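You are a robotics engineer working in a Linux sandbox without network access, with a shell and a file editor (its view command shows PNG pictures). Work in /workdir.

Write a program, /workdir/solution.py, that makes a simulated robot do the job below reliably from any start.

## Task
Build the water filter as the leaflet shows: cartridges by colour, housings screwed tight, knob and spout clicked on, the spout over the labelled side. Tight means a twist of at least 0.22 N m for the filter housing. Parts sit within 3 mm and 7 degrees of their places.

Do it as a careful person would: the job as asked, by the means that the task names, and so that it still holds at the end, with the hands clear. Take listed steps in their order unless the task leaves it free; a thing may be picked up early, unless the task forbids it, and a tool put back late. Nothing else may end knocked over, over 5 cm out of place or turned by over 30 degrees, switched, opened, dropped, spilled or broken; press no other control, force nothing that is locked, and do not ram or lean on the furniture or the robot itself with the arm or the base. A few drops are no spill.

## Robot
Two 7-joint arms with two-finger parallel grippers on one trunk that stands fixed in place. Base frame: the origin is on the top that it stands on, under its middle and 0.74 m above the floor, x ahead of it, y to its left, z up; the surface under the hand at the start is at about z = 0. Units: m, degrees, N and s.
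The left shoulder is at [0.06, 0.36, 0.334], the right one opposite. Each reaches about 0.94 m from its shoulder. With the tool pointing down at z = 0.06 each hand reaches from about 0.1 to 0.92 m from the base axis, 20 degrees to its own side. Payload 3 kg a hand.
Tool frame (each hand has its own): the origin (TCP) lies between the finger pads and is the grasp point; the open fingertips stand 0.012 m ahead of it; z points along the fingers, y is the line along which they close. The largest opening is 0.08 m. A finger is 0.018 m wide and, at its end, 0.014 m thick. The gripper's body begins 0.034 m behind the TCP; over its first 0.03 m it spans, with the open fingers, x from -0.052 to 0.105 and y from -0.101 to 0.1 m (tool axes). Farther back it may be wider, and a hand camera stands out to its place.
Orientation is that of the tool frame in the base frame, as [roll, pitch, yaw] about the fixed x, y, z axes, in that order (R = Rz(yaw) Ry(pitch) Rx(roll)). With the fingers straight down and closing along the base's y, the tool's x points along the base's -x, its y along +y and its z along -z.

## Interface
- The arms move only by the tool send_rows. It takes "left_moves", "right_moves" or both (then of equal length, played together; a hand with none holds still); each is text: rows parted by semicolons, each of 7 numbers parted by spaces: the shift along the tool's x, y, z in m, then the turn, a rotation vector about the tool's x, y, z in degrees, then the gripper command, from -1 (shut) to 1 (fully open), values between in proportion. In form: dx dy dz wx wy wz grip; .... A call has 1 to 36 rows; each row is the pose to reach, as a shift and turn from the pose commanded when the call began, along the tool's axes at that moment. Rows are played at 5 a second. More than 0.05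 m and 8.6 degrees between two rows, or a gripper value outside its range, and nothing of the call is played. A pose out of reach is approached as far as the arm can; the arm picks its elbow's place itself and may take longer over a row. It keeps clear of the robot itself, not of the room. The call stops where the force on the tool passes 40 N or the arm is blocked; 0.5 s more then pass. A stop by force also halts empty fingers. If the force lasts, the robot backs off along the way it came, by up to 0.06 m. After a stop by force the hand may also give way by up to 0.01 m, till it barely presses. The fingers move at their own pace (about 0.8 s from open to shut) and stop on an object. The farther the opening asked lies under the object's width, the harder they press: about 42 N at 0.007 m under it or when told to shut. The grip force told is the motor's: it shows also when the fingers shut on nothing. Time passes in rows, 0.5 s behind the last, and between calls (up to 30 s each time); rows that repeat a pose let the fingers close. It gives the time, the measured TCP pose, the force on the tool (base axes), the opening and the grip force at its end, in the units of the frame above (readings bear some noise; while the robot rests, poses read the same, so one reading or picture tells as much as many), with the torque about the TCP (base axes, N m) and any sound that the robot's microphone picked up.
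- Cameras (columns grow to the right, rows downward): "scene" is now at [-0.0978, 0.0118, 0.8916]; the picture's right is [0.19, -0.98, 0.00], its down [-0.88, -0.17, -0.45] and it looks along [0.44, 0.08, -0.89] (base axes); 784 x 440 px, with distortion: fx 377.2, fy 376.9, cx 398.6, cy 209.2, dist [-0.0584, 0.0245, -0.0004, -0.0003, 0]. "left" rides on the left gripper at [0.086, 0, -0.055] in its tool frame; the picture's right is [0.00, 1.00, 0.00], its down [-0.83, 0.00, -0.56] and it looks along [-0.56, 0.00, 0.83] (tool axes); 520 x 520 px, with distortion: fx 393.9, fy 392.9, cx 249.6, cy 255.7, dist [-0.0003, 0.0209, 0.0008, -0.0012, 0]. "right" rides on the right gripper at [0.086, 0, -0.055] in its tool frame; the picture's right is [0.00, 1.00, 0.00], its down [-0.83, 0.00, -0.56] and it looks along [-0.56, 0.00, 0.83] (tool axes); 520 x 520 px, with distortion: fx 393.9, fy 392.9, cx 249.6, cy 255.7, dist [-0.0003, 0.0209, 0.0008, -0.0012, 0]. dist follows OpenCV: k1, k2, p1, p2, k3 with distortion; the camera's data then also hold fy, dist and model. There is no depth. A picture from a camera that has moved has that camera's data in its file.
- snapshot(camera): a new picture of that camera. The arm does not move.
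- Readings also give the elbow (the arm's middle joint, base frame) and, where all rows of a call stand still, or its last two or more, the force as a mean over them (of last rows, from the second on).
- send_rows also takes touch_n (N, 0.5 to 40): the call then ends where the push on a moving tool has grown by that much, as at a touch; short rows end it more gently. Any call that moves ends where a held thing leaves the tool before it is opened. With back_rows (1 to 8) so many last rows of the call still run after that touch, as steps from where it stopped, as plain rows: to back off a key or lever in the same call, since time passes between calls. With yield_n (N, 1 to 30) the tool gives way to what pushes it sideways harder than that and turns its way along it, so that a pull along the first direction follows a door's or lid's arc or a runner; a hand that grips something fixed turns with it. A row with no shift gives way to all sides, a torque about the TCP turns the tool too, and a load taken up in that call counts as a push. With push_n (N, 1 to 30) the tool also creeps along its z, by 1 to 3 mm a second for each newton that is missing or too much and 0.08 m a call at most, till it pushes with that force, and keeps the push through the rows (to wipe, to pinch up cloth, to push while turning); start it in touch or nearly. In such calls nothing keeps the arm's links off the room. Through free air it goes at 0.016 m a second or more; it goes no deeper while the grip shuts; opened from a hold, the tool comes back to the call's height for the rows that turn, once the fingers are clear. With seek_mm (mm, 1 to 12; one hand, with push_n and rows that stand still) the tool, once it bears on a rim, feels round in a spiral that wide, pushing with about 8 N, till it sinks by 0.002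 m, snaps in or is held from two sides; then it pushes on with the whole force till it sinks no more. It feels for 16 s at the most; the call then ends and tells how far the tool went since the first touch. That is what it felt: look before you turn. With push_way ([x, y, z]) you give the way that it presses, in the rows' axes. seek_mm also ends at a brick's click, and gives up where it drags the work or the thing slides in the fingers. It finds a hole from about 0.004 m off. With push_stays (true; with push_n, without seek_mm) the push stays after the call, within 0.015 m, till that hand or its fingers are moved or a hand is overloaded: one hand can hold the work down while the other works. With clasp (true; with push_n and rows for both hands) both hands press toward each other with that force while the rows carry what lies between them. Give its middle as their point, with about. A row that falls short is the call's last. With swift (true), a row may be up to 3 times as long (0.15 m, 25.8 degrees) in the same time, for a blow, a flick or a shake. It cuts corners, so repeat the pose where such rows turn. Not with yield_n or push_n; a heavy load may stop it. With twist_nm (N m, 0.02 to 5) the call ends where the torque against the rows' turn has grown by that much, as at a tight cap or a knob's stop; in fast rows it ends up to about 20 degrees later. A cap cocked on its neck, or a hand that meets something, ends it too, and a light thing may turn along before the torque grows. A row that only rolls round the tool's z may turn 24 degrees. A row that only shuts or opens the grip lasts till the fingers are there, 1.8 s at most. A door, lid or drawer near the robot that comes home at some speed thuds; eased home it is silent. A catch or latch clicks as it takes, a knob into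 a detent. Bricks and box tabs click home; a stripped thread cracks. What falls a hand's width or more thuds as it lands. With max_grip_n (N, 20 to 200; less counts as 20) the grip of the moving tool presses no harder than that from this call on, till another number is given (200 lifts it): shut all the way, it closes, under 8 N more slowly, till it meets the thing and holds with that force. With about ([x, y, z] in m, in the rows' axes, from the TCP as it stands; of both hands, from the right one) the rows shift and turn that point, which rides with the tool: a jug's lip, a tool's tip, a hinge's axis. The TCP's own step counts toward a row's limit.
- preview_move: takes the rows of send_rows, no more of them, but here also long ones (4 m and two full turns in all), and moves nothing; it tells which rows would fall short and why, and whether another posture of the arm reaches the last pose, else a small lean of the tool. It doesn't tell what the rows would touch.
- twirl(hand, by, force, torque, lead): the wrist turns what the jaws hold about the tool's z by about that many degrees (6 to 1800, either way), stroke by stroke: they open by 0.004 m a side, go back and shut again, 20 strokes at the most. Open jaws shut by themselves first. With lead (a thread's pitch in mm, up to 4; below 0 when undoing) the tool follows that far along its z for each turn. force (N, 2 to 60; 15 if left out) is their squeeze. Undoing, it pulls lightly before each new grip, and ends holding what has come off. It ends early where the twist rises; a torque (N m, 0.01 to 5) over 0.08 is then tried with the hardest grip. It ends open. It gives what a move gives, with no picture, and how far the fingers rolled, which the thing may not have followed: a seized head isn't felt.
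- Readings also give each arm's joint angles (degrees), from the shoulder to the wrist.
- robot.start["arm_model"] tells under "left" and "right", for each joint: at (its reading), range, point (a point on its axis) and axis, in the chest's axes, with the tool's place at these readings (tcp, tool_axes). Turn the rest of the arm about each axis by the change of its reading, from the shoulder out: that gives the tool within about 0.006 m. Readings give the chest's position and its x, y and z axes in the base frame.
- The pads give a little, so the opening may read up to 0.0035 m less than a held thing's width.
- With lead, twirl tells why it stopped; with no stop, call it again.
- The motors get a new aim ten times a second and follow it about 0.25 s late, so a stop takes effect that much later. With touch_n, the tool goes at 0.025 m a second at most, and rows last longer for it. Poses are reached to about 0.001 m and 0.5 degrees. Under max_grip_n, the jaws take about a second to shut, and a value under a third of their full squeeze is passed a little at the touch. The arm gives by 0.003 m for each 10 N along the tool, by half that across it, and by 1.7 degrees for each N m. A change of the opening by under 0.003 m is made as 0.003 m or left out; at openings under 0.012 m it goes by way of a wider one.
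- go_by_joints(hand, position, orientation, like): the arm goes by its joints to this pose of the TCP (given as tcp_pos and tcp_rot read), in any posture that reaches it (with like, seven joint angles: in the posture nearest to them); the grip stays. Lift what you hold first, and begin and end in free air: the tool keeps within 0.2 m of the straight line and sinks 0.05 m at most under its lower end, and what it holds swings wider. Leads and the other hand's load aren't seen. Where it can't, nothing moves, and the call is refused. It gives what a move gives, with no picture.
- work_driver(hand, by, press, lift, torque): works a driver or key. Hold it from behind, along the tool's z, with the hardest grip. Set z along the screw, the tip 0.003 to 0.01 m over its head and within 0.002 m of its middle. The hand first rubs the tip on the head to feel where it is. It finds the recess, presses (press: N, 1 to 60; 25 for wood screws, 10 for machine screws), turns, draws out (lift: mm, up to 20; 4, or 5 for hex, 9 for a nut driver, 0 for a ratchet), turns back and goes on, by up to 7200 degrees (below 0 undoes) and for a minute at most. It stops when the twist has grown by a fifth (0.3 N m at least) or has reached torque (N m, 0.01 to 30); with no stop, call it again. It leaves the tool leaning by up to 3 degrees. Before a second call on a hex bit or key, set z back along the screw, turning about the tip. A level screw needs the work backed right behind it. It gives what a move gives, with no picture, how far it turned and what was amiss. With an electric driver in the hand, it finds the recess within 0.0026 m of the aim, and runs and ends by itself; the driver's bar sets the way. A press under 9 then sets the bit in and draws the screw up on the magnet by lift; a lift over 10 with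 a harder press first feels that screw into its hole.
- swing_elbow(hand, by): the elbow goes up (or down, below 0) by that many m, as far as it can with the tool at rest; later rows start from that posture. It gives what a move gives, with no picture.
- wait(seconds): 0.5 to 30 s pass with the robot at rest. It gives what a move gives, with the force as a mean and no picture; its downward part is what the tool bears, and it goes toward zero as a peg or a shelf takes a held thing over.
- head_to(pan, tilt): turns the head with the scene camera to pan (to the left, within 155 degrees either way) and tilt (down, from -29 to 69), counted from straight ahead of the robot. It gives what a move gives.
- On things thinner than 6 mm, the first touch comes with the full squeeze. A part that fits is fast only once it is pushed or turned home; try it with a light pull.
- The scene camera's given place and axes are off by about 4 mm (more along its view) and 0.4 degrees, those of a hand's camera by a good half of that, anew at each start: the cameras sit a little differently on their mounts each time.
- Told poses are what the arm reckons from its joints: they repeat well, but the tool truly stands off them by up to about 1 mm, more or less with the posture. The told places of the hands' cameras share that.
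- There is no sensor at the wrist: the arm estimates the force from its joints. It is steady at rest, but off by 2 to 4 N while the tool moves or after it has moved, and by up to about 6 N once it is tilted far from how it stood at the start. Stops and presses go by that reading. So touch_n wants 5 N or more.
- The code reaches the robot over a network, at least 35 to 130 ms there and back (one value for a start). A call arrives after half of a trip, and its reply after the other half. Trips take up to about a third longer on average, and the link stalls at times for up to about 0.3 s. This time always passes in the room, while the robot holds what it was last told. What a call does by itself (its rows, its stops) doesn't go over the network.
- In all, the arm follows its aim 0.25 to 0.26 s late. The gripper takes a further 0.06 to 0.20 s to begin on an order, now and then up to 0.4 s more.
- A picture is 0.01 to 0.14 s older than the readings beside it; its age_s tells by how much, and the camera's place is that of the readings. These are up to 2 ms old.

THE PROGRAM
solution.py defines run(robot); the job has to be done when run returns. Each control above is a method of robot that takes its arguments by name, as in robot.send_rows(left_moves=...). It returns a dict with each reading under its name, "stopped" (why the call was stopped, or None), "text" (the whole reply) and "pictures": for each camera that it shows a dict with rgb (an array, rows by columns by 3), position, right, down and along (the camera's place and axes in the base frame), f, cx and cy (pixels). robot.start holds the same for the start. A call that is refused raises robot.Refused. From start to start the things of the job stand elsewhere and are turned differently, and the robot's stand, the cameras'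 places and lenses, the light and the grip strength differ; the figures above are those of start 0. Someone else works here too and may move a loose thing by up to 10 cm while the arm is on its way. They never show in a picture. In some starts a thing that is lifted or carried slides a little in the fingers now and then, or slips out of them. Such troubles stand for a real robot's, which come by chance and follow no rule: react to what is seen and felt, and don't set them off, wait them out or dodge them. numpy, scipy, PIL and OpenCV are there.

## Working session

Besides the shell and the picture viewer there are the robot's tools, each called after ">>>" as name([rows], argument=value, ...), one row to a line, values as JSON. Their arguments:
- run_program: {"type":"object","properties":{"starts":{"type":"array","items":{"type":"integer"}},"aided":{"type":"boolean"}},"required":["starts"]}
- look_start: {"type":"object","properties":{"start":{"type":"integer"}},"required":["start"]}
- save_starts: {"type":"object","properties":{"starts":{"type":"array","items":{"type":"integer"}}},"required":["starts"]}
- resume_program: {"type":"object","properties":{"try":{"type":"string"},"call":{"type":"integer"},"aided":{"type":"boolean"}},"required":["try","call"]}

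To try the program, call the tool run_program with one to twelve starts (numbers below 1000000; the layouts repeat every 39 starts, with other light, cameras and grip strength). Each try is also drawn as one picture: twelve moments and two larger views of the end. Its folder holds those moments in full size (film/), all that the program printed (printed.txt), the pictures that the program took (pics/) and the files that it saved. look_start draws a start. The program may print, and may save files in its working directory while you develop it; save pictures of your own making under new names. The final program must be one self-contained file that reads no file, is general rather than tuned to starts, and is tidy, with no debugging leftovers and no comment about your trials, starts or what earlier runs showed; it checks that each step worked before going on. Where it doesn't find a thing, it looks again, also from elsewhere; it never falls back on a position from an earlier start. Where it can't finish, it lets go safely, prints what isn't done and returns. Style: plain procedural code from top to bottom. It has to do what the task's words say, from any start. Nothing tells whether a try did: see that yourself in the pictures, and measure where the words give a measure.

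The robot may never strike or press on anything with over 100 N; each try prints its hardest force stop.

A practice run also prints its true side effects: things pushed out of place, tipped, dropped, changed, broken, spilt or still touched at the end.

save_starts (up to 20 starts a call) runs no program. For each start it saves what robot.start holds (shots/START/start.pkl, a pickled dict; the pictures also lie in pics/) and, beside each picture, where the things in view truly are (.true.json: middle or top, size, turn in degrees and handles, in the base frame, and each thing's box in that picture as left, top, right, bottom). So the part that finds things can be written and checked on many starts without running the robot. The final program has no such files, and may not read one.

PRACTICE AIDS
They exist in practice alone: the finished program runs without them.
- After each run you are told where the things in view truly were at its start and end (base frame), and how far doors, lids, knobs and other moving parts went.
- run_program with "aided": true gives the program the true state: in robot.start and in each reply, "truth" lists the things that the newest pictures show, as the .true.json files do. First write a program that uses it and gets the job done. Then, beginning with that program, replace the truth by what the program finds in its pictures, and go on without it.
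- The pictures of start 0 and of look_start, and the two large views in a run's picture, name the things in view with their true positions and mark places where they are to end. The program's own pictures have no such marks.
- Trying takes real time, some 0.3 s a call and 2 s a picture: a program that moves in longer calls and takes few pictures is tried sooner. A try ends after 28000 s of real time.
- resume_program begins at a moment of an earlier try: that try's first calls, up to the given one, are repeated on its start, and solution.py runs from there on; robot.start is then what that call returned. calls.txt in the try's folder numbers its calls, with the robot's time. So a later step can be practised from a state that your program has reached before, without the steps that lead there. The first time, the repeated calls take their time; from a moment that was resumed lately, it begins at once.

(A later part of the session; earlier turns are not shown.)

```bash
cd /workdir; wc -l src/*.py dev/hooks.py dev/x3.py; cat dev/mk.sh; cat src/p1.py src/p2.py
```

```text
  222 src/p1.py
  109 src/p2.py
  105 src/p3.py
  192 src/p4.py
  323 src/p5.py
  314 src/p6.py
  117 src/p7.py
  443 src/p8.py
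   67 dev/hooks.py
   48 dev/x3.py
 1940 total
cd /workdir; cat src/p*.py dev/hooks.py $1 > solution.py; python3 -m py_compile solution.py; python3 -m pyflakes solution.py 2>/dev/null | grep -v redefinition
"""Build the water filter in the leaflet's order: rings, cartridges, housings, knob, spout.

Things are found by their colours in overhead pictures and measured by fitting their outlines to
close pictures. Every move is checked against a model of the table, the things and the robot.
Poses are 4 x 4 matrices in the base frame; lengths are in metres and angles in degrees.
"""
import itertools
import time

import cv2
import numpy as np
from scipy.sparse.csgraph import dijkstra
from scipy.spatial.transform import Rotation

state = {}
things = {}


class Trouble(Exception):
    """A step did not go as planned."""


# ---------------------------------------------------------------------------------- geometry

X, Y, Z = 0, 1, 2
inverse = np.linalg.inv


def length(vectors):
    return np.sqrt(np.einsum('...i,...i', vectors, vectors))


def ramp(value, low, high):
    return np.clip((value - low) / (high - low), 0, 1)


def shift(x=0.0, y=0.0, z=0.0):
    offset = np.stack(np.broadcast_arrays(x, y, z), -1)
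    pose = np.zeros(offset.shape[:-1] + (4, 4)) + np.eye(4)
    pose[..., :3, 3] = offset
    return pose


def turn(axis, degrees):
    angle = np.radians(degrees)
    i, j = (axis + 1) % 3, (axis + 2) % 3
    pose = np.zeros(np.shape(angle) + (4, 4)) + np.eye(4)
    pose[..., i, i] = pose[..., j, j] = np.cos(angle)
    pose[..., j, i] = np.sin(angle)
    pose[..., i, j] = -np.sin(angle)
    return pose


def as_pose(motion):
    """The pose of six numbers: a shift and a rotation vector."""
    pose = shift(*motion[:3])
    pose[:3, :3] = Rotation.from_rotvec(np.radians(motion[3:])).as_matrix()
    return pose


def as_motion(pose):
    return np.r_[pose[:3, 3], np.degrees(Rotation.from_matrix(pose[:3, :3]).as_rotvec())]


def roll_pitch_yaw(pose):
    yaw = np.arctan2(pose[Y, X], pose[X, X])
    rest = turn(Z, -np.degrees(yaw)) @ pose
    return np.degrees([np.arctan2(-rest[Y, Z], rest[Y, Y]), np.arctan2(-rest[Z, X], rest[X, X]), yaw]).tolist()


def apply(pose, points):
    return points @ np.swapaxes(pose[..., :3, :3], -1, -2) + pose[..., None, :3, 3]


def tilt_of(pose):
    return np.degrees(np.arccos(np.clip(pose[Z, Z], -1, 1)))


def grid(xs, ys, zs):
    return np.stack(np.meshgrid(xs, ys, zs, indexing='ij'), -1).reshape(-1, 3).astype(float)


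def circles(*rims, x=0.0, y=0.0, count=40):
    """Points on level circles, each given as (radius, height)."""
    angle = np.linspace(0, 2 * np.pi, count, endpoint=False)
    return np.vstack([np.c_[x + r * np.cos(angle), y + r * np.sin(angle), z + 0 * angle]
                      for r, z in rims])


def block(xs, ys, zs, frame=np.eye(4)):
    """A solid is (pose, half sizes, radius): a block has no radius, a rod no half width."""
    low, high = np.sort([xs, ys, zs], 1).T
    return frame @ shift(*(low + high) / 2), (high - low) / 2, 0.0


def rod(radius, zs, x=0.0, y=0.0, frame=np.eye(4)):
    return frame @ shift(x, y, np.mean(zs)), np.array([0, 0, np.ptp(zs) / 2]), radius


def placed(pose, solids):
    return [(pose @ frame, half, radius) for frame, half, radius in solids]


def skin(solids, gap=0.013):
    """Points on the surfaces of solids."""
    found = []
    for frame, half, radius in solids:
        xs, ys, zs = (np.linspace(-h, h, int(2 * h / gap) + 2) for h in half)
        if radius:
            points = circles(*[(radius, z) for z in zs], count=int(6.3 * radius / gap) + 4)
        else:
            points = grid(xs, ys, zs)
            points = points[np.isclose(abs(points), half).any(1)]
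        found.append(apply(frame, points))
    return np.vstack(found)


def distance(points, solids, most=0.12):
    """How far each point is from the nearest solid, up to a limit; below zero inside."""
    flat = points.reshape(-1, 3)
    least = np.full(len(flat), most)
    low, high = flat.min(0) - most, flat.max(0) + most
    frames, halves, radii = map(np.array, zip(*solids))
    extent = np.einsum('nij,nj->ni', abs(frames[:, :3, :3]), halves) + radii[:, None]
    near = ((frames[:, :3, 3] + extent > low) & (frames[:, :3, 3] - extent < high)).all(1)
    for frame, half, radius in zip(frames[near], halves[near], radii[near]):
        x, y, z = abs(frame[:3, :3].T @ (flat - frame[:3, 3]).T) - half[:, None]
        side = np.sqrt(np.maximum(x, 0) ** 2 + np.maximum(y, 0) ** 2) + np.minimum(np.maximum(x, y), 0) - radius
        gap = np.sqrt(np.maximum(side, 0) ** 2 + np.maximum(z, 0) ** 2) + np.minimum(np.maximum(side, z), 0)
        least = np.minimum(least, gap)
    return least.reshape(points.shape[:-1])


def first_hit(origin, directions, solids, grow):
    """How far rays of unit length run before they enter one of the grown solids."""
    nearest = np.full(len(directions), np.inf)
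    for frame, half, radius in solids:
        start = (origin - frame[:3, 3]) @ frame[:3, :3]
        way = frame[:3, :3].T @ directions.T + 1e-12
        size = half + grow + [radius, radius, 0]
        middle, reach = -start[:, None] / way, abs(size[:, None] / way)
        enter, leave = (middle - reach).max(0), (middle + reach).min(0)
        if radius:
            square = way[X] ** 2 + way[Y] ** 2
            middle = -(start[:2] @ way[:2]) / square
            inside = middle ** 2 + (size[X] ** 2 - start[:2] @ start[:2]) / square
            reach = np.sqrt(inside.clip(0))
            enter, leave = np.maximum(enter, middle - reach), np.minimum(leave, middle + reach)
        nearest = np.where((enter < leave) & (enter > 0), np.minimum(nearest, enter), nearest)
    return nearest


# ---------------------------------------------------------------------------------- the parts
# A part's frame has its origin in the middle of its underside as it is fitted, z up.

NECKS = (-0.135, -0.05, 0.035)
SOCKET, STEM = 0.105, 0.152
COLOURS = ('beige', 'black', 'blue')
RINGS_ON_BOARD = (-0.110, -0.023, 0.064)
HOLDERS = {'board': shift(0.124, 0.010, 0.0125), 'base': shift(SOCKET, 0, 0.0425)}
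SPOUT_LEAN = 3
ARCH = shift(0.035, 0, 0.125)
LEAFLET_FRONT = shift(-0.096, 0, 0.002) @ turn(Y, 28)
SIZE = {'ring': (0.0285, 0.005), 'cartridge': (0.0185, 0.112), 'housing': (0.0285, 0.13),
        'knob': (0.014, 0.02)}
MIDDLE = {'spout': 0.08, **{kind: height / 2 for kind, (_, height) in SIZE.items()}}

SOLIDS = {
    'base': [block((-0.178, 0.178), (-0.043, 0.043), (0, 0.035)),
             *[rod(0.023, (0.036, 0.053), x) for x in NECKS],
             *[rod(0.006, (0.036, 0.063), x) for x in NECKS],
             rod(0.0105, (0.036, 0.058), SOCKET), rod(0.011, (0.036, 0.044), STEM),
             rod(0.003, (0.044, 0.055), STEM)],
    'board': [block((-0.15, 0.15), (-0.04, 0.04), (0, 0.011)),
              block((-0.142, 0.096), (-0.014, 0.014), (0.011, 0.019)),
              rod(0.0095, (0.012, 0.032), 0.124, 0.010)],
    'leaflet': [block((0, 0.1), (-0.21, 0.21), (0, 0.297), LEAFLET_FRONT)],
    'ring': [rod(0.0275, (0.0005, 0.0045))],
    'cartridge': [rod(0.018, (0, 0.112)), rod(0.0185, (0.107, 0.112))],
    'housing': [rod(0.0285, (0, 0.02)), rod(0.0265, (0.02, 0.113)), rod(0.028, (0.113, 0.126)),
                rod(0.024, (0.126, 0.13))],
    'knob': [rod(0.0135, (0, 0.016)), rod(0.01, (0.016, 0.02))],
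    'spout': [rod(0.005, (0, 0.125)), rod(0.009, (0.02, 0.043)), rod(0.005, (0.11, 0.125), 0.07),
              *[rod(0.005, (-0.007, 0.007), -0.0345, 0, ARCH @ turn(Y, a))
                for a in np.arange(11.25, 180, 22.5)]],
}


def rounded_rectangle(half_x, half_y, radius, z):
    return np.vstack([circles((radius, z), x=x * (half_x - radius), y=y * (half_y - radius), count=12)
                      for x in (-1, 1) for y in (-1, 1)])


# Each set of points stands for the outline of its convex hull.
OUTLINES = {
    'base': [np.vstack([rounded_rectangle(0.18, 0.045, 0.004, z) for z in (0.004, 0.032)]
                       + [rounded_rectangle(0.1777, 0.0426, 0.002, z) for z in (0, 0.036)]),
             *[circles((0.023, 0.036), (0.023, 0.051), (0.022, 0.052), x=x) for x in NECKS],
             *[grid([x - 0.016, x + 0.016], [-0.04, -0.032], [0.0362]) for x in NECKS[1:]],
             circles((0.0106, 0.036), (0.0106, 0.0578), x=SOCKET),
             circles((0.011, 0.036), (0.011, 0.044), x=STEM),
             circles((0.003, 0.044), (0.003, 0.054), (0.002, 0.055), x=STEM)],
    'board': [grid([-0.15, 0.15], [-0.04, 0.04], [0, 0.012])],
    'ring': [circles((0.027, 0), (0.0282, 0.0011), (0.0282, 0.0039), (0.027, 0.005))],
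    'cartridge': [circles((0.017, 0), (0.0184, 0.0015), (0.0184, 0.007)),
                  circles((0.0184, 0.105), (0.0184, 0.1105), (0.017, 0.112)),
                  circles((0.0178, 0.007), (0.0178, 0.105)),
                  *[circles((radius, z)) for radius in (0.0079, 0.017) for z in (0, 0.112)]],
    'housing': [circles((0.0283, 0), (0.0283, 0.02)), circles((0.0266, 0.02), (0.0266, 0.1122)),
                circles((0.0277, 0.1122), (0.0277, 0.1257), (0.0238, 0.13)), circles((0.0238, 0.13))],
    'knob': [circles((0.0137, 0), (0.0137, 0.016), (0.0109, 0.02)), circles((0.0109, 0.02))],
    'leaflet': [apply(LEAFLET_FRONT, grid(0, [-0.21, 0.21], [0, 0.297]))],
    'collar': [circles((0.009, 0.02), (0.009, 0.043)), circles((0.009, 0.043))],
    # Chrome mirrors the table at its flanks, so that only the core of the spout's tube stands out.
    'spout': [circles((0.0066, 0.02), (0.0066, 0.043)), circles((0.0036, 0.045), (0.0036, 0.125)),
              circles((0.0036, 0.11), (0.0036, 0.125), x=0.07),
              *[apply(ARCH @ turn(Y, np.array([a, a + 22.5])),
                      circles((0.0036, 0), x=-0.035, count=16)).reshape(-1, 3)
                for a in np.arange(0, 180, 22.5)]],
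}
SOLIDS['collar'] = SOLIDS['spout']


# ---------------------------------------------------------------------------------- the robot's shape

HANDS = ('left', 'right')
OTHER = {'left': 'right', 'right': 'left'}
MIRROR = {'left': -1, 'right': 1}
UPPER_ARM, FOREARM, HAND = np.array([[0.0825, 0, 0.316], [-0.0825, 0, 0.384], [-0.088, 0, 0.207]])
JOINT_AXES = (Z, Y, Z, Y, Z, Y, Z)
JOINT_OFFSETS = {3: UPPER_ARM, 4: FOREARM, 6: HAND}
LOWEST = np.array([-164, -99, -164, 35, -164, -33, -209])
HIGHEST = np.array([164, 99, 164, 174, 164, 179, 119])
PARKED = np.array([25., -22, -45, 90, 0, 100, -30])
OVERHEAD = np.array([0., -19, 0, 117, 0, 117, 0])
ASIDE = np.array([[23., 7, 0, 91, 18, 122, 27], [-20, -5, 0, 105, -15, 122, 60]])
FINGERTIP = 0.013
STAND = [rod(0.025, (0, 0.8), frame=turn(Y, -6.8)), rod(0.05, (0, 0.1)),
         *[block((-0.1, 0.12), (y - 0.1, y + 0.1), (0, 0.03)) for y in (-0.36, 0.36)]]

# Balls that cover the right arm, whose mirror image the left one is: link, centre in the link's frame, radius.
BALLS = np.array([
    [0, 0, 0, -0.27, 0.085], [0, -0.08, 0, -0.28, 0.08], [1, 0, 0, -0.17, 0.06],
    [1, 0, -0.03, -0.09, 0.06], [1, 0, -0.07, 0, 0.062], [1, 0, 0, 0, 0.06], [2, 0, 0.07, 0, 0.062],
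    [2, 0, 0.035, 0.08, 0.06], [2, 0, 0, 0.16, 0.058], [3, 0, 0, 0.23, 0.058],
    [3, 0.045, 0.03, 0.28, 0.058], [3, 0.0825, 0.055, 0.316, 0.056], [4, 0, -0.055, 0, 0.056],
    [4, -0.045, -0.03, 0.04, 0.058], [4, -0.0825, 0, 0.1, 0.058], [5, 0, 0, -0.22, 0.058],
    [5, 0, 0.04, -0.17, 0.045], [5, 0, 0.07, -0.115, 0.04], [5, 0, 0.08, -0.06, 0.04],
    [5, 0, 0.075, 0, 0.055], [6, 0, 0, 0, 0.055], [6, -0.088, 0, -0.035, 0.05],
    [6, -0.088, 0, 0.02, 0.05], [7, 0, 0, -0.13, 0.047], [7, 0, 0.075, -0.11, 0.03],
    [7, 0, -0.075, -0.11, 0.03], [7, 0, 0.077, -0.06, 0.032], [7, 0, -0.077, -0.06, 0.032],
    [7, 0, 0.035, -0.065, 0.034], [7, 0, -0.035, -0.065, 0.034], [7, -0.03, 0, -0.06, 0.028],
    [7, 0.093, 0, -0.065, 0.028], [7, 0.05, 0, -0.08, 0.018], [7, 0, 0.048, -0.012, 0.026],
    [7, 0, -0.048, -0.012, 0.026], [7, 0, 0, -0.01, 0.026]])
BALL_LINK, BALL_RADIUS = BALLS[:, 0].astype(int), BALLS[:, 4]

GRIPPER_BODY = [block((-0.022, 0.022), (-0.102, 0.102), (-0.034, -0.115)),
                block((-0.052, -0.022), (-0.018, 0.018), (-0.04, -0.08)),
                block((0.07, 0.113), (-0.016, 0.016), (-0.042, -0.088)),
                block((0.022, 0.07), (-0.012, 0.012), (-0.06, -0.095))]


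def fingers(opening):
    finger = [block((-0.009, 0.009), (0, 0.015), (-0.009, FINGERTIP)),
              block((-0.0105, 0.0105), (-0.012, 0), (-0.03, 0), shift(0, 0.015, -0.008) @ turn(X, 27))]
    return placed(shift(y=opening / 2), finger) + placed(turn(Z, 180) @ shift(y=opening / 2), finger)


def links(hand, posture):
    """The frames of an arm's eight links; the last is the tool's."""
    frames = [shift(0.06, -0.36 * MIRROR[hand], 0.334) + np.zeros(np.shape(posture)[:-1] + (4, 4))]
    for joint, axis in enumerate(JOINT_AXES):
        step = turn(axis, posture[..., joint] * (MIRROR[hand] if axis == Z else 1))
        step[..., :3, 3] = JOINT_OFFSETS.get(joint, 0)
        frames.append(frames[-1] @ step)
    return np.stack(frames, -3)


def tool_at(hand, posture):
    return links(hand, posture)[..., -1, :, :]


def arm_balls(hand, posture):
    frames = links(hand, posture)[..., BALL_LINK, :3, :]
    return np.einsum('...nij,nj->...ni', frames[..., :3], BALLS[:, 1:4] * [1, MIRROR[hand], 1]) + frames[..., 3]


def postures(hand, tool):
    """The postures that reach a tool pose, for the last joint in steps of four degrees."""
    mirror = MIRROR[hand]
    last = np.arange(LOWEST[6] + 3, HIGHEST[6], 4.0)
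    wrist = tool @ turn(Z, -mirror * last) @ shift(*-HAND)
    reach = wrist[:, :3, 3] - [0.06, -0.36 * mirror, 0.334]
    upper, fore = length(UPPER_ARM), length(FOREARM)
    cosine = (length(reach) ** 2 - upper ** 2 - fore ** 2) / (2 * upper * fore)
    elbow = np.degrees(np.arccos(cosine.clip(-1, 1)) + np.arctan2(UPPER_ARM[X], UPPER_ARM[Z])
                       - np.arctan2(FOREARM[X], FOREARM[Z]))
    in_forearm = turn(Y, -elbow)[:, :3, :3] @ UPPER_ARM + FOREARM
    in_wrist = np.einsum('nji,nj->ni', wrist[:, :3, :3], reach)
    sine = -in_wrist[:, Y] / in_forearm[:, X]
    possible = (abs(cosine) < 1) & (abs(sine) < 1)
    angle = np.degrees(np.arcsin(sine.clip(-1, 1)))
    found = []
    for roll, flip in itertools.product((angle, 180 - angle), (1, -1)):
        bend = np.degrees(np.arctan2(in_forearm[:, X] * np.cos(np.radians(roll)), in_forearm[:, Z])
                          - np.arctan2(in_wrist[:, X], in_wrist[:, Z]))
        arm = wrist @ turn(Y, -bend) @ turn(Z, -roll) @ turn(Y, -elbow)
        shoulder = np.degrees([mirror * np.arctan2(flip * arm[:, Y, Z], flip * arm[:, X, Z]),
                               flip * np.arccos(arm[:, Z, Z].clip(-1, 1)),
                               mirror * np.arctan2(flip * arm[:, Z, Y], -flip * arm[:, Z, X])])
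        posture = (np.c_[shoulder.T, elbow, mirror * roll, bend, last] - LOWEST) % 360 + LOWEST
        found.append(posture[possible & (posture < HIGHEST).all(1)])
    return np.vstack(found)


def follow(hand, posture, goal):
    """Where the least joint motion leads on a short way to the goal, and whether it arrives."""
    signs = np.array([MIRROR[hand] if axis == Z else 1 for axis in JOINT_AXES])
    for _ in range(3):
        frames = links(hand, posture)[..., :3, :]
        tool = frames[..., -1, :, :]
        twist = sum(np.cross(tool[..., i], goal[..., :3, i]) for i in range(3)) / 2
        error = np.concatenate([goal[..., :3, 3] - tool[..., 3], 0.3 * twist], -1)
        axes = np.stack([frames[..., i + 1, :, axis] for i, axis in enumerate(JOINT_AXES)], -2)
        axes = axes * signs[:, None]
        levers = tool[..., None, :, 3] - frames[..., 1:, :, 3]
        effect = np.concatenate([np.cross(axes, levers), 0.3 * axes], -1)
        normal = np.swapaxes(effect, -1, -2) @ effect + 1e-5 * np.eye(6)
        posture = posture + np.degrees(effect @ np.linalg.solve(normal, error[..., None]))[..., 0]
    return posture, length(error) < 0.002
```

```bash
cd /workdir; cat src/p3.py src/p4.py
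```

```text
# ---------------------------------------------------------------------------------- moving the hands

def call(control, **arguments):
    state['reply'] = getattr(state['robot'], control)(**arguments)
    return state['reply']


def reading(hand, name):
    return np.array(state['reply'][f'{hand}_{name}'], float)


def joints(hand):
    return reading(hand, 'joint angles')


def tool_pose(hand):
    pose = shift(*reading(hand, 'tcp_pos'))
    pose[:3, :3] = Rotation.from_euler('xyz', reading(hand, 'tcp_rot'), degrees=True).as_matrix()
    return pose


def heard(*sounds):
    lines = [line for line in state['reply']['text'].splitlines() if line.startswith('heard')]
    return any(sound in line for sound in sounds for line in lines)


def lose(name):
    """Forget where a thing is; a part may from now on lie in any way, most likely near its last place."""
    thing = things.pop(name)
    if thing['kind'] in MIDDLE:
        state['lost'][name] = (thing['pose'] @ shift(z=MIDDLE[thing['kind']]))[:2, 3]


def check_load(hand):
    """Notice a thing that has left the fingers, and keep the place of one that has not."""
    load = state['load']
    if load and load['hand'] == hand:
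        things[load['name']]['pose'] = tool_pose(hand) @ load['hold']
        if ('left the tool' in (state['reply']['stopped'] or '')
                or reading(hand, 'finger_gap') < min(load['gap'] - 0.002, 0.6 * load['gap'])):
            state['load'] = None
            lose(load['name'])
            raise Trouble(f'the {load["name"]} left the fingers')


def play(hand, motions, **options):
    """Play rows, each a motion from the present pose; tell why they were stopped, if so."""
    rows = ';'.join(' '.join(f'{n:.5f}' for n in (*motion, state['grip'][hand])) for motion in motions)
    stopped = call('send_rows', **{f'{hand}_moves': rows}, **options)['stopped']
    check_load(hand)
    return stopped


def set_fingers(hand, opening, **options):
    state['grip'][hand] = opening / 0.04 - 1
    play(hand, [np.zeros(6)], **options)


def slide(hand, goal, speed=0.16, **options):
    """Move the tool in a straight line; tell why it was stopped, if so."""
    motion = as_motion(inverse(tool_pose(hand)) @ goal)
    count = int(max(length(motion[:3]) * 5 / speed, length(motion[3:]) / 6)) + 1
    parts = np.arange(1, min(count, 36) + 1) / count
    stopped = play(hand, [motion * part for part in parts], **options)
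    return slide(hand, goal, speed, **options) if count > 36 and not stopped else stopped


def reach(hand, goal, speed=0.16, within=0.002, tip=np.zeros(3)):
    """Move through free air, and correct until the tip, given in the tool's frame, is in place."""
    for _ in range(3):
        if slide(hand, goal, speed):
            raise Trouble('the hand met something on its way')
        miss = length(apply(tool_pose(hand), tip[None]) - apply(goal, tip[None]))[0]
        if miss < within:
            return
    if miss > 0.003:
        raise Trouble('the hand fell short of its goal')


def lower_to_touch(hand, goal, force=7, speed=0.02):
    """Move toward the goal until something is felt; tell how far above the goal that was."""
    slide(hand, goal, speed, touch_n=force)
    return tool_pose(hand)[Z, 3] - goal[Z, 3]


def swing(hand, posture):
    """Go straight in joint space, in legs on which the tool keeps near a straight line."""
    start = joints(hand)
    path = tool_at(hand, np.linspace(start, posture, 9))[:, :3, 3]
    stray = length(path - np.linspace(path[0], path[-1], 9)).max()
    if stray < 0.16 and path[:, Z].min() > min(path[0, Z], path[-1, Z]) - 0.035:
        try:
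            reply = call('go_by_joints', hand=hand, position=path[-1].tolist(),
                         orientation=roll_pitch_yaw(tool_at(hand, posture)), like=posture.tolist())
            check_load(hand)
            if reply['stopped'] or length(tool_pose(hand)[:3, 3] - path[-1]) > 0.01:
                raise Trouble('the arm was stopped on its way')
            return
        except state['robot'].Refused:
            if abs(posture - start).max() < 4:
                raise
    swing(hand, (start + posture) / 2)
    swing(hand, posture)


# ---------------------------------------------------------------------------------- pictures

def project(view, points):
    """The pixels of points, and how far ahead of the camera they lie."""
    local = (points - view['pose'][:3, 3]) @ view['pose'][:3, :3]
    ahead = local[..., Z].clip(1e-4)
    x, y = local[..., X] / ahead, local[..., Y] / ahead
    k1, k2, p1, p2, k3 = view['dist']
    square = np.minimum(x * x + y * y, 4)
    radial = 1 + square * (k1 + square * (k2 + square * k3))
    u = x * radial + 2 * p1 * x * y + p2 * (square + 2 * x * x)
    v = y * radial + 2 * p2 * x * y + p1 * (square + 2 * y * y)
    return np.stack([view['f'] * u + view['cx'], view['fy'] * v + view['cy']], -1)


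def in_frame(view, pixels):
    height, width = view['image'].shape[:2]
    u, v = pixels[..., 0], pixels[..., 1]
    return (u > 2) & (u < width - 3) & (v > 2) & (v < height - 3)


def sample(view, image, points):
    """The picture's values at those of the points that lie in it."""
    pixels = project(view, points)
    u, v = np.rint(pixels[in_frame(view, pixels)]).astype(int).T
    return image[v, u]


def colour_maps(view):
    """How much each pixel is of each colour, judged against the table's wood in this camera."""
    red, green, blue = np.moveaxis(np.log(view['image'] + 4), -1, 0)
    colour = np.stack([red - blue, green - (red + blue) / 2, (red + green + blue) / 3], -1)
    if view['camera'] not in state['wood']:
        table = sample(view, colour, grid(np.arange(0.15, 0.7, 0.01), np.arange(-0.5, 0.5, 0.01), 0))
        state['wood'][view['camera']] = np.median(table[table[:, 0] > np.median(table[:, 0]) - 0.2], 0)
    warmth, tint, light = np.moveaxis(colour - state['wood'][view['camera']], -1, 0)
    slope = np.hypot(*np.gradient(light))
    maps = {'light': light, 'warmth': warmth, 'edge': ramp(slope, 0.04, 0.1),
            'black': ramp(light, -0.6, -1.0), 'dark': ramp(light, 0.25, -0.1),
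            'red': cv2.dilate(ramp(tint, -0.04, -0.16) * ramp(warmth, -0.3, -0.1), np.ones((3, 3))),
            'blue': ramp(warmth, -0.7, -1.0) * ramp(light, -1.7, -1.3),
            'grey': ramp(warmth, -0.22, -0.4) * ramp(warmth, -0.95, -0.75) * ramp(light, -1.2, -0.9),
            'beige': ramp(warmth, -0.45, -0.33) * ramp(tint - 0.12 * warmth, 0.005, 0.03)
            * ramp(light, -1.0, -0.6), 'wood': ramp(warmth, -0.3, -0.15)}
    maps['other'] = 1 - maps['wood']
    maps['thin'] = cv2.morphologyEx(maps['other'], cv2.MORPH_TOPHAT, np.ones((17, 17)))
    maps['pale'] = maps['other'] * ramp(light, 0.1, 0.4)
    return maps


def robot_solids(camera):
    """What of the robot may stand in a camera's view."""
    solids = list(STAND)
    for hand in HANDS:
        shown = (BALL_LINK < 7) | (hand != camera)
        solids += [rod(r, (-0.8 * r, 0.8 * r), frame=shift(*centre))
                   for centre, r in zip(arm_balls(hand, joints(hand))[shown], BALL_RADIUS[shown])]
        solids += placed(tool_pose(hand), fingers(reading(hand, 'finger_gap')))
    return solids


def take_picture(camera):
    time.sleep(0.2)
    picture = state['robot'].snapshot(camera=camera)['pictures'][camera]
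    left, _, right = np.linalg.svd(np.column_stack([picture[k] for k in ('right', 'down', 'along')]))
    pose = shift(*picture['position'])
    pose[:3, :3] = left @ right
    view = {key: picture[key] for key in ('f', 'fy', 'cx', 'cy', 'dist')}
    view.update(camera=camera, pose=pose @ state['mount'].get(camera, np.eye(4)),
                image=cv2.GaussianBlur(picture['rgb'].astype(np.float32), (0, 0), 0.7),
                robot=robot_solids(camera))
    view['maps'] = colour_maps(view)
    return view


def solids_of(names):
    return [solid for name in names
            for solid in placed(things[name]['pose'], SOLIDS[things[name]['kind']])]


def all_but(*names):
    return [name for name in things if name not in names]


# ---------------------------------------------------------------------------------- fitting outlines

def outline_points(view, kind, pose, hiding):
    """Points, in the thing's frame, on its visible outlines, with the outlines' normals."""
    points, normals = [], []
    for part in OUTLINES[kind]:
        pixels = project(view, apply(pose, part)).clip(-1e4, 1e4)
        corners = cv2.convexHull(pixels.astype(np.float32), returnPoints=False).ravel()
        ends = np.roll(corners, -1)
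        sides = pixels[ends] - pixels[corners]
        run = np.r_[0, np.cumsum(length(sides))]
        at = np.arange(1.5, run[-1], max(3, run[-1] / 600))
        side = np.searchsorted(run, at, 'right') - 1
        share = ((at - run[side]) / length(sides[side]))[:, None]
        points.append(part[corners[side]] * (1 - share) + part[ends[side]] * share)
        normals.append(sides[side, ::-1] * [1, -1] / length(sides[side])[:, None])
    points, normals = np.vstack(points), np.vstack(normals)
    origin = view['pose'][:3, 3]
    rays = apply(pose, points) - origin
    far = length(rays)
    rays /= far[:, None]
    shown = (in_frame(view, project(view, apply(pose, points)))
             & (first_hit(origin, rays, placed(pose, SOLIDS[kind]), -0.0025 if kind == 'spout' else -0.0006) > far - 0.002)
             & (first_hit(origin, rays, hiding + view['robot'], 0.0015) > far - 0.003))
    return points[shown], normals[shown]


def edge_strengths(view, pixels, normals, offsets):
    """How sharply the colour changes at these offsets along each normal."""
    along = np.r_[offsets[0] - 0.5, offsets, offsets[-1] + 0.5]
    line = (pixels[:, None] + along[:, None] * normals[:, None]).astype(np.float32)
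    colours = cv2.remap(view['image'], line[..., 0], line[..., 1], cv2.INTER_CUBIC,
                        borderMode=cv2.BORDER_REPLICATE)
    change = colours[:, 2:] - colours[:, :-2]
    brightness = change.mean(-1)
    return np.hypot(brightness, 2 * length(change - brightness[..., None]))


def best_guess(strengths, offsets, effects, now):
    """Search at random, ever more narrowly, for the change that lays most outline on edges."""
    gain = ramp(strengths, 2, 9) * (strengths >= cv2.dilate(strengths, np.ones((1, 9))) * 0.7)
    rows = np.arange(len(gain))[:, None]
    guesses = np.zeros((1, len(now)))
    for spread in (1.0, 0.6, 0.35, 0.2, 0.1, 0.05):
        guesses = np.repeat(guesses, 1500 // len(guesses), 0)
        guesses[1:] += state['random'].normal(0, spread, guesses[1:].shape)
        blurred = cv2.GaussianBlur(gain, (41, 1), 1 + 4 * spread)
        at = np.rint((effects @ guesses.T - offsets[0]) * 2).astype(int).clip(0, len(offsets) - 1)
        score = blurred[rows, at].mean(0) / blurred.max(1).mean().clip(1e-6)
        guesses = guesses[np.argsort(0.004 * length(guesses + now) ** 2 - score)[:30]]
    return guesses[0]


def fit(views, kind, pose, frame, spread, hiding, mount_spread=np.zeros(6)):
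    """Fit a thing's outlines to pictures.

    The thing may shift and turn in the given frame, and the camera on its mount, by about the
    given spreads. Returns the thing's pose, the camera's correction and the share of the outline
    that lies on edges.
    """
    spread = np.r_[spread, mount_spread]
    steps = np.diag(spread)[spread > 0]
    change = np.zeros(len(steps))

    def posed(change):
        motion = change @ steps
        return frame @ as_pose(motion[:6]) @ inverse(frame) @ pose, as_pose(motion[6:])

    def pixels_of(view, points, change):
        thing, mount = posed(change)
        return project(dict(view, pose=view['pose'] @ mount), apply(thing, points))

    for span in (45, 12, 4, 2.5, 2):
        offsets = np.arange(-span, span + 0.1, 0.5)
        strengths, effects = [], []
        for view in views:
            thing, mount = posed(change)
            points, normals = outline_points(dict(view, pose=view['pose'] @ mount), kind, thing, hiding)
            if len(points):
                pixels = pixels_of(view, points, change)
                strengths.append(edge_strengths(view, pixels, normals, offsets))
                effects.append(np.column_stack([
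                    ((pixels_of(view, points, change + 0.01 * step) - pixels) * normals).sum(1) * 100
                    for step in np.eye(len(change))]))
        if sum(map(len, strengths)) < 12:
            return pose, np.eye(4), 0.0
        strengths, effects = np.vstack(strengths), np.vstack(effects)
        if span > 5:
            scale = span / 45
            some = slice(None, None, len(strengths) // 400 + 1)
            change = change + scale * best_guess(strengths[some], offsets, effects[some] * scale,
                                                 change / scale * (span == 45))
            continue
        middle, before, after = strengths[:, 1:-1], strengths[:, :-2], strengths[:, 2:]
        peaks = middle * (middle >= after) * (middle > before) * np.exp(-(offsets[1:-1] / span) ** 2)
        at = np.arange(len(peaks)), peaks.argmax(1)
        bend = np.maximum(2 * middle[at] - before[at] - after[at], 1e-6)
        miss = offsets[1:-1][at[1]] + (0.25 * (after[at] - before[at]) / bend).clip(-0.5, 0.5)
        weight = ramp(peaks.max(1), 2, 7)
        step = np.zeros(len(change))
        for tolerance in (span / 2, span / 3, 0.7, 0.6):
            trust = weight / (1 + ((miss - effects @ step) / tolerance) ** 2) ** 2
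            normal = effects.T @ (effects * trust[:, None]) + np.eye(len(change))
            step = np.linalg.solve(normal, effects.T @ (trust * miss) - change)
        change = change + step
    return *posed(change), float(np.mean(weight * np.exp(-(miss - effects @ step) ** 2)))
```

```bash
cd /workdir; cat src/p5.py
```

```text
# ---------------------------------------------------------------------------------- finding things
# A clue is (colour, points in the thing's frame, the way that they face).

def all_round(colour, points):
    return colour, points, points * 0


def on_top(colour, points):
    return colour, points, points * 0 + [0, 0, 1]


def on_side(colour, radius, *heights):
    points = circles(*[(radius, z) for z in heights], count=12)
    return colour, points, points * [1, 1, 0] / radius


def on_ends(colour, radius, height):
    points = circles((radius, 0), (radius, height), count=10)
    return colour, points, np.sign(points - height / 2) * [0, 0, 1]


def both(*clues):
    return clues[0][0], *(np.vstack([clue[part] for clue in clues]) for part in (1, 2))


def standing(kind):
    """A stance is (resting pose, the turns to try, more clues)."""
    colour, points, normals = on_side('wood', SIZE[kind][0] + 0.014, 0)
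    return np.eye(4), [0], [(colour, points, normals + [0, 0, 0.3])]


def lying(kind):
    radius, height = SIZE[kind]
    around = np.vstack([grid(0, [-radius - 0.014, radius + 0.014], np.linspace(0, height, 4)),
                        grid(0, [-0.01, 0.01], [-0.02, height + 0.02])])
    return (shift(z=radius) @ turn(Y, 90) @ shift(z=-height / 2), np.arange(0, 180, 12),
            [('wood', around, around * 0 + [-1, 0, 0])])


def cartridge_clues(colour):
    return [on_side(colour, 0.018, 0.056), on_side(colour, 0.018, 0.012, 0.035, 0.077, 0.1),
            both(on_ends('grey', 0.013, 0.112), on_side('grey', 0.0185, 0.002, 0.11)),
            on_ends('dark', 0.002, 0.112)]


SPOUT_LINE = np.vstack([grid(0, 0, np.arange(0.02, 0.12, 0.015)),
                        (ARCH @ turn(Y, np.arange(0, 200, 15)) @ [-0.035, 0, 0, 1])[:, :3]])
CLUES = {
    'leaflet': [on_top('other', apply(LEAFLET_FRONT, grid(0, [-0.02, 0.02], [0.03, 0.1, 0.2]))),
                on_top('edge', apply(LEAFLET_FRONT, np.vstack([
                    grid(0, [-0.21, 0.21], np.linspace(0, 0.297, 8)),
                    grid(0, np.linspace(-0.21, 0.21, 8), [0, 0.297])]))),
                on_top('pale', apply(LEAFLET_FRONT, grid(0, np.linspace(-0.2, 0.2, 9), [0.01, 0.29]))),
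                on_top('wood', np.vstack([grid(-0.11, np.linspace(-0.2, 0.2, 9), 0),
                                          grid([-0.09, -0.06, -0.03], [-0.24, 0.24], 0)]))],
    'base': [on_top('grey', circles((0.015, 0.036), (0.035, 0.036), count=6)),
             on_top('grey', grid(np.linspace(-0.17, 0.17, 9), [-0.036, 0.036], 0.036)),
             on_top('wood', np.vstack([grid(np.linspace(-0.17, 0.17, 6), [-0.068, 0.068], 0.02),
                                       grid([-0.2, 0.2], [-0.03, 0, 0.03], 0.02)])),
             on_top('pale', grid([-0.172, -0.092, -0.008, 0.075, 0.128, 0.172], [-0.02, 0.02], 0.036)),
             on_top('dark', np.vstack([circles((0.014, 0.05), x=x, count=6) for x in NECKS]))],
    'board': [on_top('edge', circles((0.005, 0.02), (0.012, 0.02), count=6)),
              on_top('wood', grid(np.linspace(-0.14, 0.14, 6), [-0.034, 0.034], 0.012)),
              on_top('edge', np.vstack([grid(np.linspace(-0.15, 0.15, 10), [-0.04, 0.04], 0.012),
                                        grid([-0.15, 0.15], np.linspace(-0.04, 0.04, 10), 0.012)])),
              on_top('edge', grid(np.linspace(-0.14, 0.09, 8), [-0.012, 0.012], 0.02)),
              *[on_top(colour, apply(HOLDERS['board'] @ turn(Y, SPOUT_LEAN), SPOUT_LINE))
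                for colour in ('edge', 'other')]],
    'ring': [on_top('red', circles((0.026, 0.004), count=24))],
    'housing': [on_side('grey', 0.027, 0.055, 0.075),
                both(on_side('pale', 0.028, 0.005, 0.015), on_top('pale', circles((0.027, 0.02), count=6))),
                both(on_side('pale', 0.028, 0.116, 0.124), on_top('pale', circles((0.02, 0.13), count=12))),
                on_side('other', 0.026, 0.03, 0.05, 0.08, 0.1), on_side('dark', 0.026, 0.04, 0.065, 0.09)],
    'knob': [both(on_side('blue', 0.013, 0.004, 0.014), on_ends('blue', 0.008, 0.02))],
    'spout': [all_round('thin', SPOUT_LINE[4:5]), all_round('thin', SPOUT_LINE[:7]),
              all_round('thin', SPOUT_LINE[7:]), all_round('other', SPOUT_LINE)],
    **{f'{colour} cartridge': cartridge_clues(colour) for colour in COLOURS},
}
STANCES = {
    'leaflet': [(np.eye(4), np.arange(-50, 51, 5), [])],
    'base': [(np.eye(4), np.arange(0, 360, 8), [])],
    'board': [(np.eye(4), np.arange(0, 360, 8), [])],
    'ring': [(np.eye(4), [0], [])],
    'cartridge': [standing('cartridge'), lying('cartridge')],
    'housing': [standing('housing'), lying('housing')],
    'knob': [standing('knob')],
    'spout': [(shift(z=0.0072) @ turn(X, side * 92.3) @ shift(z=-0.08), np.arange(0, 360, 10), [])
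              for side in (1, -1)],
}
LEVEL_BONUS = {'ring': 0.08, 'cartridge': 0.1, 'housing': 0.08, 'knob': 0.1, 'spout': 0.08}
ASKEW = {'ring': ([0, 12, 24, 36, 50], 0), 'spout': ([60, 75, 90, 105, 120], [-115, -90, -65, 65, 90, 115])}


def hide(view, solids, grow=0.008, before=0.04):
    """Note, for every third pixel, how far the view is free: up to a little before these solids."""
    if 'free' not in view:
        height, width = view['image'].shape[:2]
        pixels = grid(np.arange(1, width + 1, 3), np.arange(1, height + 1, 3), 0)[:, None, :2]
        lens = np.array([[view['f'], 0, view['cx']], [0, view['fy'], view['cy']], [0, 0, 1]])
        rays = cv2.undistortPoints(pixels.copy(), lens, np.array(view['dist']))[:, 0]
        rays = np.c_[rays, np.ones(len(rays))] @ view['pose'][:3, :3].T
        view['rays'] = rays / length(rays)[:, None]
        view['free'] = np.full(((width + 2) // 3, (height + 2) // 3), np.inf)
    hit = first_hit(view['pose'][:3, 3], view['rays'], solids, grow) - before
    view['free'] = np.minimum(view['free'], hit.reshape(view['free'].shape))


def agreement(views, clue, poses, blur):
    """For each pose, how much of a clue's colour the pictures show at its points."""
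    colour, points, normals = clue
    places, facing = apply(poses, points), normals @ np.swapaxes(poses[:, :3, :3], 1, 2)
    total, weight = 0.002 * len(points), 0.02 * len(points)
    for view in views:
        pixels = project(view, places)
        inside = in_frame(view, pixels)
        u, v = np.moveaxis(np.rint(pixels * inside[..., None]).astype(int), -1, 0)
        rays = view['pose'][:3, 3] - places
        far = length(rays)
        seen = inside * (view['free'][u // 3, v // 3] > far)
        seen = seen * ((facing * rays).sum(-1) / far - 0.15 + (length(normals) == 0)).clip(0)
        total += (seen * cv2.GaussianBlur(view['maps'][colour], (0, 0), blur)[v, u]).sum(1)
        weight += seen.sum(1)
    return total / weight


def search(views, clues, stance, turns, spots, allowed=lambda poses: 1.0):
    """The pose that fits the clues best, and how well, from 0 to 1.

    The stance is tried at the spots with the given turns, each a yaw, a tilt and a roll.
    """
    def poses(guesses):
        yaw, tilt, roll = guesses[:, 3:].T
        return shift(*guesses[:, :3].T) @ turn(Z, yaw) @ turn(Y, tilt) @ turn(Z, roll) @ stance

    random, varies = state['random'], np.ptp(turns, axis=0) > 0
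    score = agreement(views, clues[0], shift(*spots.T) @ stance, 3)
    spots = spots[np.argsort(-score)[:min(2500, (score > 0.4 * score.max()).sum())]]
    guesses = np.c_[np.repeat(spots, len(turns), 0), np.tile(turns, (len(spots), 1))]
    guesses = random.permutation(guesses)[:120000]
    scatter = np.r_[0.005, 0.005, 0.005 * varies[1], varies * [3, 5, 10]]
    for blur, spread in ((3, 1.0), *[(2, 0.6)] * (1 + 4 * varies[1]), (1.2, 0.3), (1, 0.15), (0.8, 0)):
        score = np.ones(len(guesses)) * allowed(poses(guesses))
        for clue in clues[1:] + clues[:1]:
            score = score * (agreement(views, clue, poses(guesses), blur) + 0.02)
            best = np.argsort(-score)[:max(1500, len(score) // 2)]
            guesses, score = guesses[best], score[best]
        if spread:
            guesses = np.repeat(guesses[:75], 20, 0)
            guesses += random.normal(0, spread, guesses.shape) * scatter
    return poses(guesses)[0], score[0] ** (1 / len(clues))


def table_limits(views):
    """The table's far, right and left edges."""
    xs, ys = np.arange(0.2, 1.0, 0.01), np.arange(-0.9, 0.9, 0.01)
    shown = agreement(views, on_top('wood', np.zeros((1, 3))), shift(*grid(xs, ys, 0).T), 1)
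    wood = cv2.morphologyEx((shown > 0.6).reshape(len(xs), -1).astype(np.uint8), cv2.MORPH_OPEN,
                            np.ones((4, 4)))
    across = ys[wood[:45].mean(0) > 0.25]
    along = xs[wood[:, (ys > across.min()) & (ys < across.max())].mean(1) > 0.25]
    return along.max(), across.min(), across.max()


def carry(name, pose):
    """Give a thing a new pose, and with it those that ride on it."""
    motion = pose @ inverse(things[name]['pose'])
    for other, thing in things.items():
        if other == name or thing['on'] == name:
            thing['pose'] = motion @ thing['pose']


def middle_of(name):
    thing = things[name]
    return (thing['pose'] @ shift(z=MIDDLE.get(thing['kind'], 0)))[:3, 3]


def in_holder(name):
    return name == 'spout' and tilt_of(things[name]['pose']) < 10


def hole_below(views, pose):
    """Above zero if the pictures show the knob's hole at its underside, below zero if at its top."""
    total, weight = 0, 1
    for view, end in itertools.product(views, (0, 1)):
        face, side = pose @ shift(z=end * SIZE['knob'][1]), 2 * end - 1
        ray = view['pose'][:3, 3] - face[:3, 3]
        facing = max(side * face[:3, Z] @ ray / length(ray) - 0.25, 0) / length(ray)
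        light = sample(view, view['maps']['light'], apply(face, circles((0.0012, 0), (0.008, 0), count=8)))
        if len(light) == 16:
            total -= side * facing * (np.clip(light[8:].mean() - light[:8].mean(), 0, 0.3) - 0.15)
            weight += facing
    return total / weight


def lifted_clear(name, pose):
    """The pose, raised a little if the thing would else stick in what it lies on."""
    shape, solids = apply(pose, SKINS[things[name]['kind']]), surroundings(name)
    rise = next((z for z in np.arange(0, 0.006, 0.001)
                 if distance(shape + [0, 0, z], solids).min() > 0.001), 0)
    return shift(z=rise) @ pose


def best_fit(views, name, spread):
    """Fit a thing's outlines in the ways that it can have moved; gives its pose and the share."""
    kind, pose = things[name]['kind'], things[name]['pose']
    hiding, lost = solids_of(all_but(name)), name in state['lost']
    if in_holder(name):
        pose, _, share = fit(views, kind, pose, shift(*pose[:3, 3]), [0.0003, 0.0003, 0, 0.5, 0.5, 6], hiding)
        note('fit', name, [(pose, 0, share)])
        return pose, share
    frame, starts, fits = shift(*middle_of(name)), [pose], []
    if kind == 'housing' or (kind == 'knob' and lost):
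        starts.append(pose @ shift(z=SIZE[kind][1]) @ turn(Y, 180))
    spin = 0 if kind in SIZE and abs(pose[Z, Z]) > 0.999 else 400 * spread
    for start in starts:
        pose, _, share = fit(views, kind, start, frame, [spread, spread, 0, 0, 0, spin], hiding)
        if lost:
            askew, _, more = fit(views, kind, start, frame, [spread] * 3 + [1500 * spread] * 3, hiding)
            note('fit', name, [(pose, 0, share), (askew, 0, more)])
            if more > share + LEVEL_BONUS[kind]:
                pose, share = lifted_clear(name, askew), more
        fits.append((share + (hole_below(views, pose) if kind == 'knob' else 0), pose, share))
    note('fit', name, [(f[1], 0, f[2]) for f in fits])
    return max(fits, key=lambda found: found[0])[1:]


def kind_of(name):
    return next(word for word in name.split() if word in SOLIDS)


def clues_of(name):
    if name == 'board' and not riders('base'):
        rings = np.vstack([circles((0.026, 0.024), x=x, count=8) for x in RINGS_ON_BOARD])
        return CLUES[name][:2] + [on_top('red', rings)] + CLUES[name][2:]
    return CLUES.get(name) or CLUES[kind_of(name)]


def spots_on_table(heights):
    far, right, left = state['table']
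    return grid(np.arange(0.05, far, 0.01), np.arange(right + 0.02, left - 0.02, 0.01), heights)


def holder_places(name):
    """Where the spout may stand, as (pose, what it rides on)."""
    lost = name in state['lost']
    holders = [holder for holder in HOLDERS if holder in things and (lost or holder == 'board')]
    return [(things[holder]['pose'] @ HOLDERS[holder] @ turn(Z, yaw) @ turn(Y, SPOUT_LEAN),
             'board' if holder == 'board' else None)
            for holder in holders for yaw in (range(0, 360, 20) if lost else [0])]


def level_places(views, name):
    """Where a thing may rest in its usual way."""
    places = holder_places(name) if name == 'spout' else []
    if name == 'spout' and name not in state['lost']:
        return places
    spots = spots_on_table(0)
    if 'board' in things:
        spots[distance(spots + [0, 0, 0.01], solids_of(['board'])) < 0.005, Z] = 0.02
    taken = solids_of(all_but('board', name, *riders(name))) + STAND
    spots = spots[distance(spots + [0, 0, 0.004], taken) > 0.005]
    pose, score = max((search(views, clues_of(name) + more, stance, grid(yaws, 0, 0), spots)
                       for stance, yaws, more in STANCES[kind_of(name)]), key=lambda found: found[1])
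    note('find', name, score)
    return places + [(pose, 'board' if pose[Z, 3] == 0.02 else None)] * bool(score > 0.45)


def supports(name):
    """The things on which this one can come to lie so that the pictures show them as one."""
    return [other for other in all_but(name)
            if other in HOLDERS or (kind_of(other), kind_of(name)) == ('cartridge', 'housing')]


def unburied(name, poses):
    """Near one for poses in which the thing does not stick in what it lies on."""
    shape = SKINS[kind_of(name)]
    points = apply(poses, shape[np.linspace(0, len(shape) - 1, 9).astype(int)])
    depth = np.minimum(distance(points, solids_of(supports(name)), 0.001), points[..., Z])
    return ramp(depth, -0.008, -0.002).mean(-1) ** 2


def askew_places(views, name, near):
    """Where a thing may lie after a fall, on or against others: near its last place, or anywhere."""
    kind, under, places = kind_of(name), supports(name), []
    views = [{key: view[key] for key in view if key != 'free'} for view in views]
    for view in views:
        hide(view, solids_of(under), 0.003, 0)
        hide(view, view['robot'] + solids_of(all_but(*under)), 0.005, 1)
    spots = spots_on_table(np.arange(0.005, 0.12, 0.012))
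    spots = spots[(length(spots[:, :2] - state['lost'][name]) < 0.17) == near]
    turns = grid(np.arange(0, 360, 12), *ASKEW.get(kind, (np.arange(0, 91, 15), 0)))
    for _ in range(3):
        if len(spots):
            pose, score = search(views, clues_of(name), shift(z=-MIDDLE[kind]), turns, spots,
                                 lambda poses: unburied(name, poses))
            note('find', name, score)
            spots = spots[length(spots - (pose @ shift(z=MIDDLE[kind]))[:3, 3]) > (0.025 if near else 0.08)]
            places += [(pose, None)] * bool(score > 0.4)
    return places


def find(views, name):
    """Search the pictures for a thing, and add it to the things if it is there."""
    kind, lost = kind_of(name), name in state['lost']

    def measured(places, bonus):
        for pose, on in places:
            things[name] = {'kind': kind, 'pose': pose, 'on': on}
            fitted, share = best_fit(views, name, 0.003)
            del things[name]
            if share > 0.33:
                yield share * (1 if bonus else unburied(name, fitted)) + bonus, fitted, on
            elif not lost:
                yield 0, pose, on

    found = list(measured(level_places(views, name), LEVEL_BONUS.get(kind, 1)))
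    for near in (True, False):
        if lost and (near or not any(merit > 0.52 for merit, _, _ in found)):
            found += measured(askew_places(views, name, near), 0)
    if found:
        _, pose, on = max(found, key=lambda place: place[0])
        things[name] = {'kind': kind, 'pose': pose, 'on': on}
```

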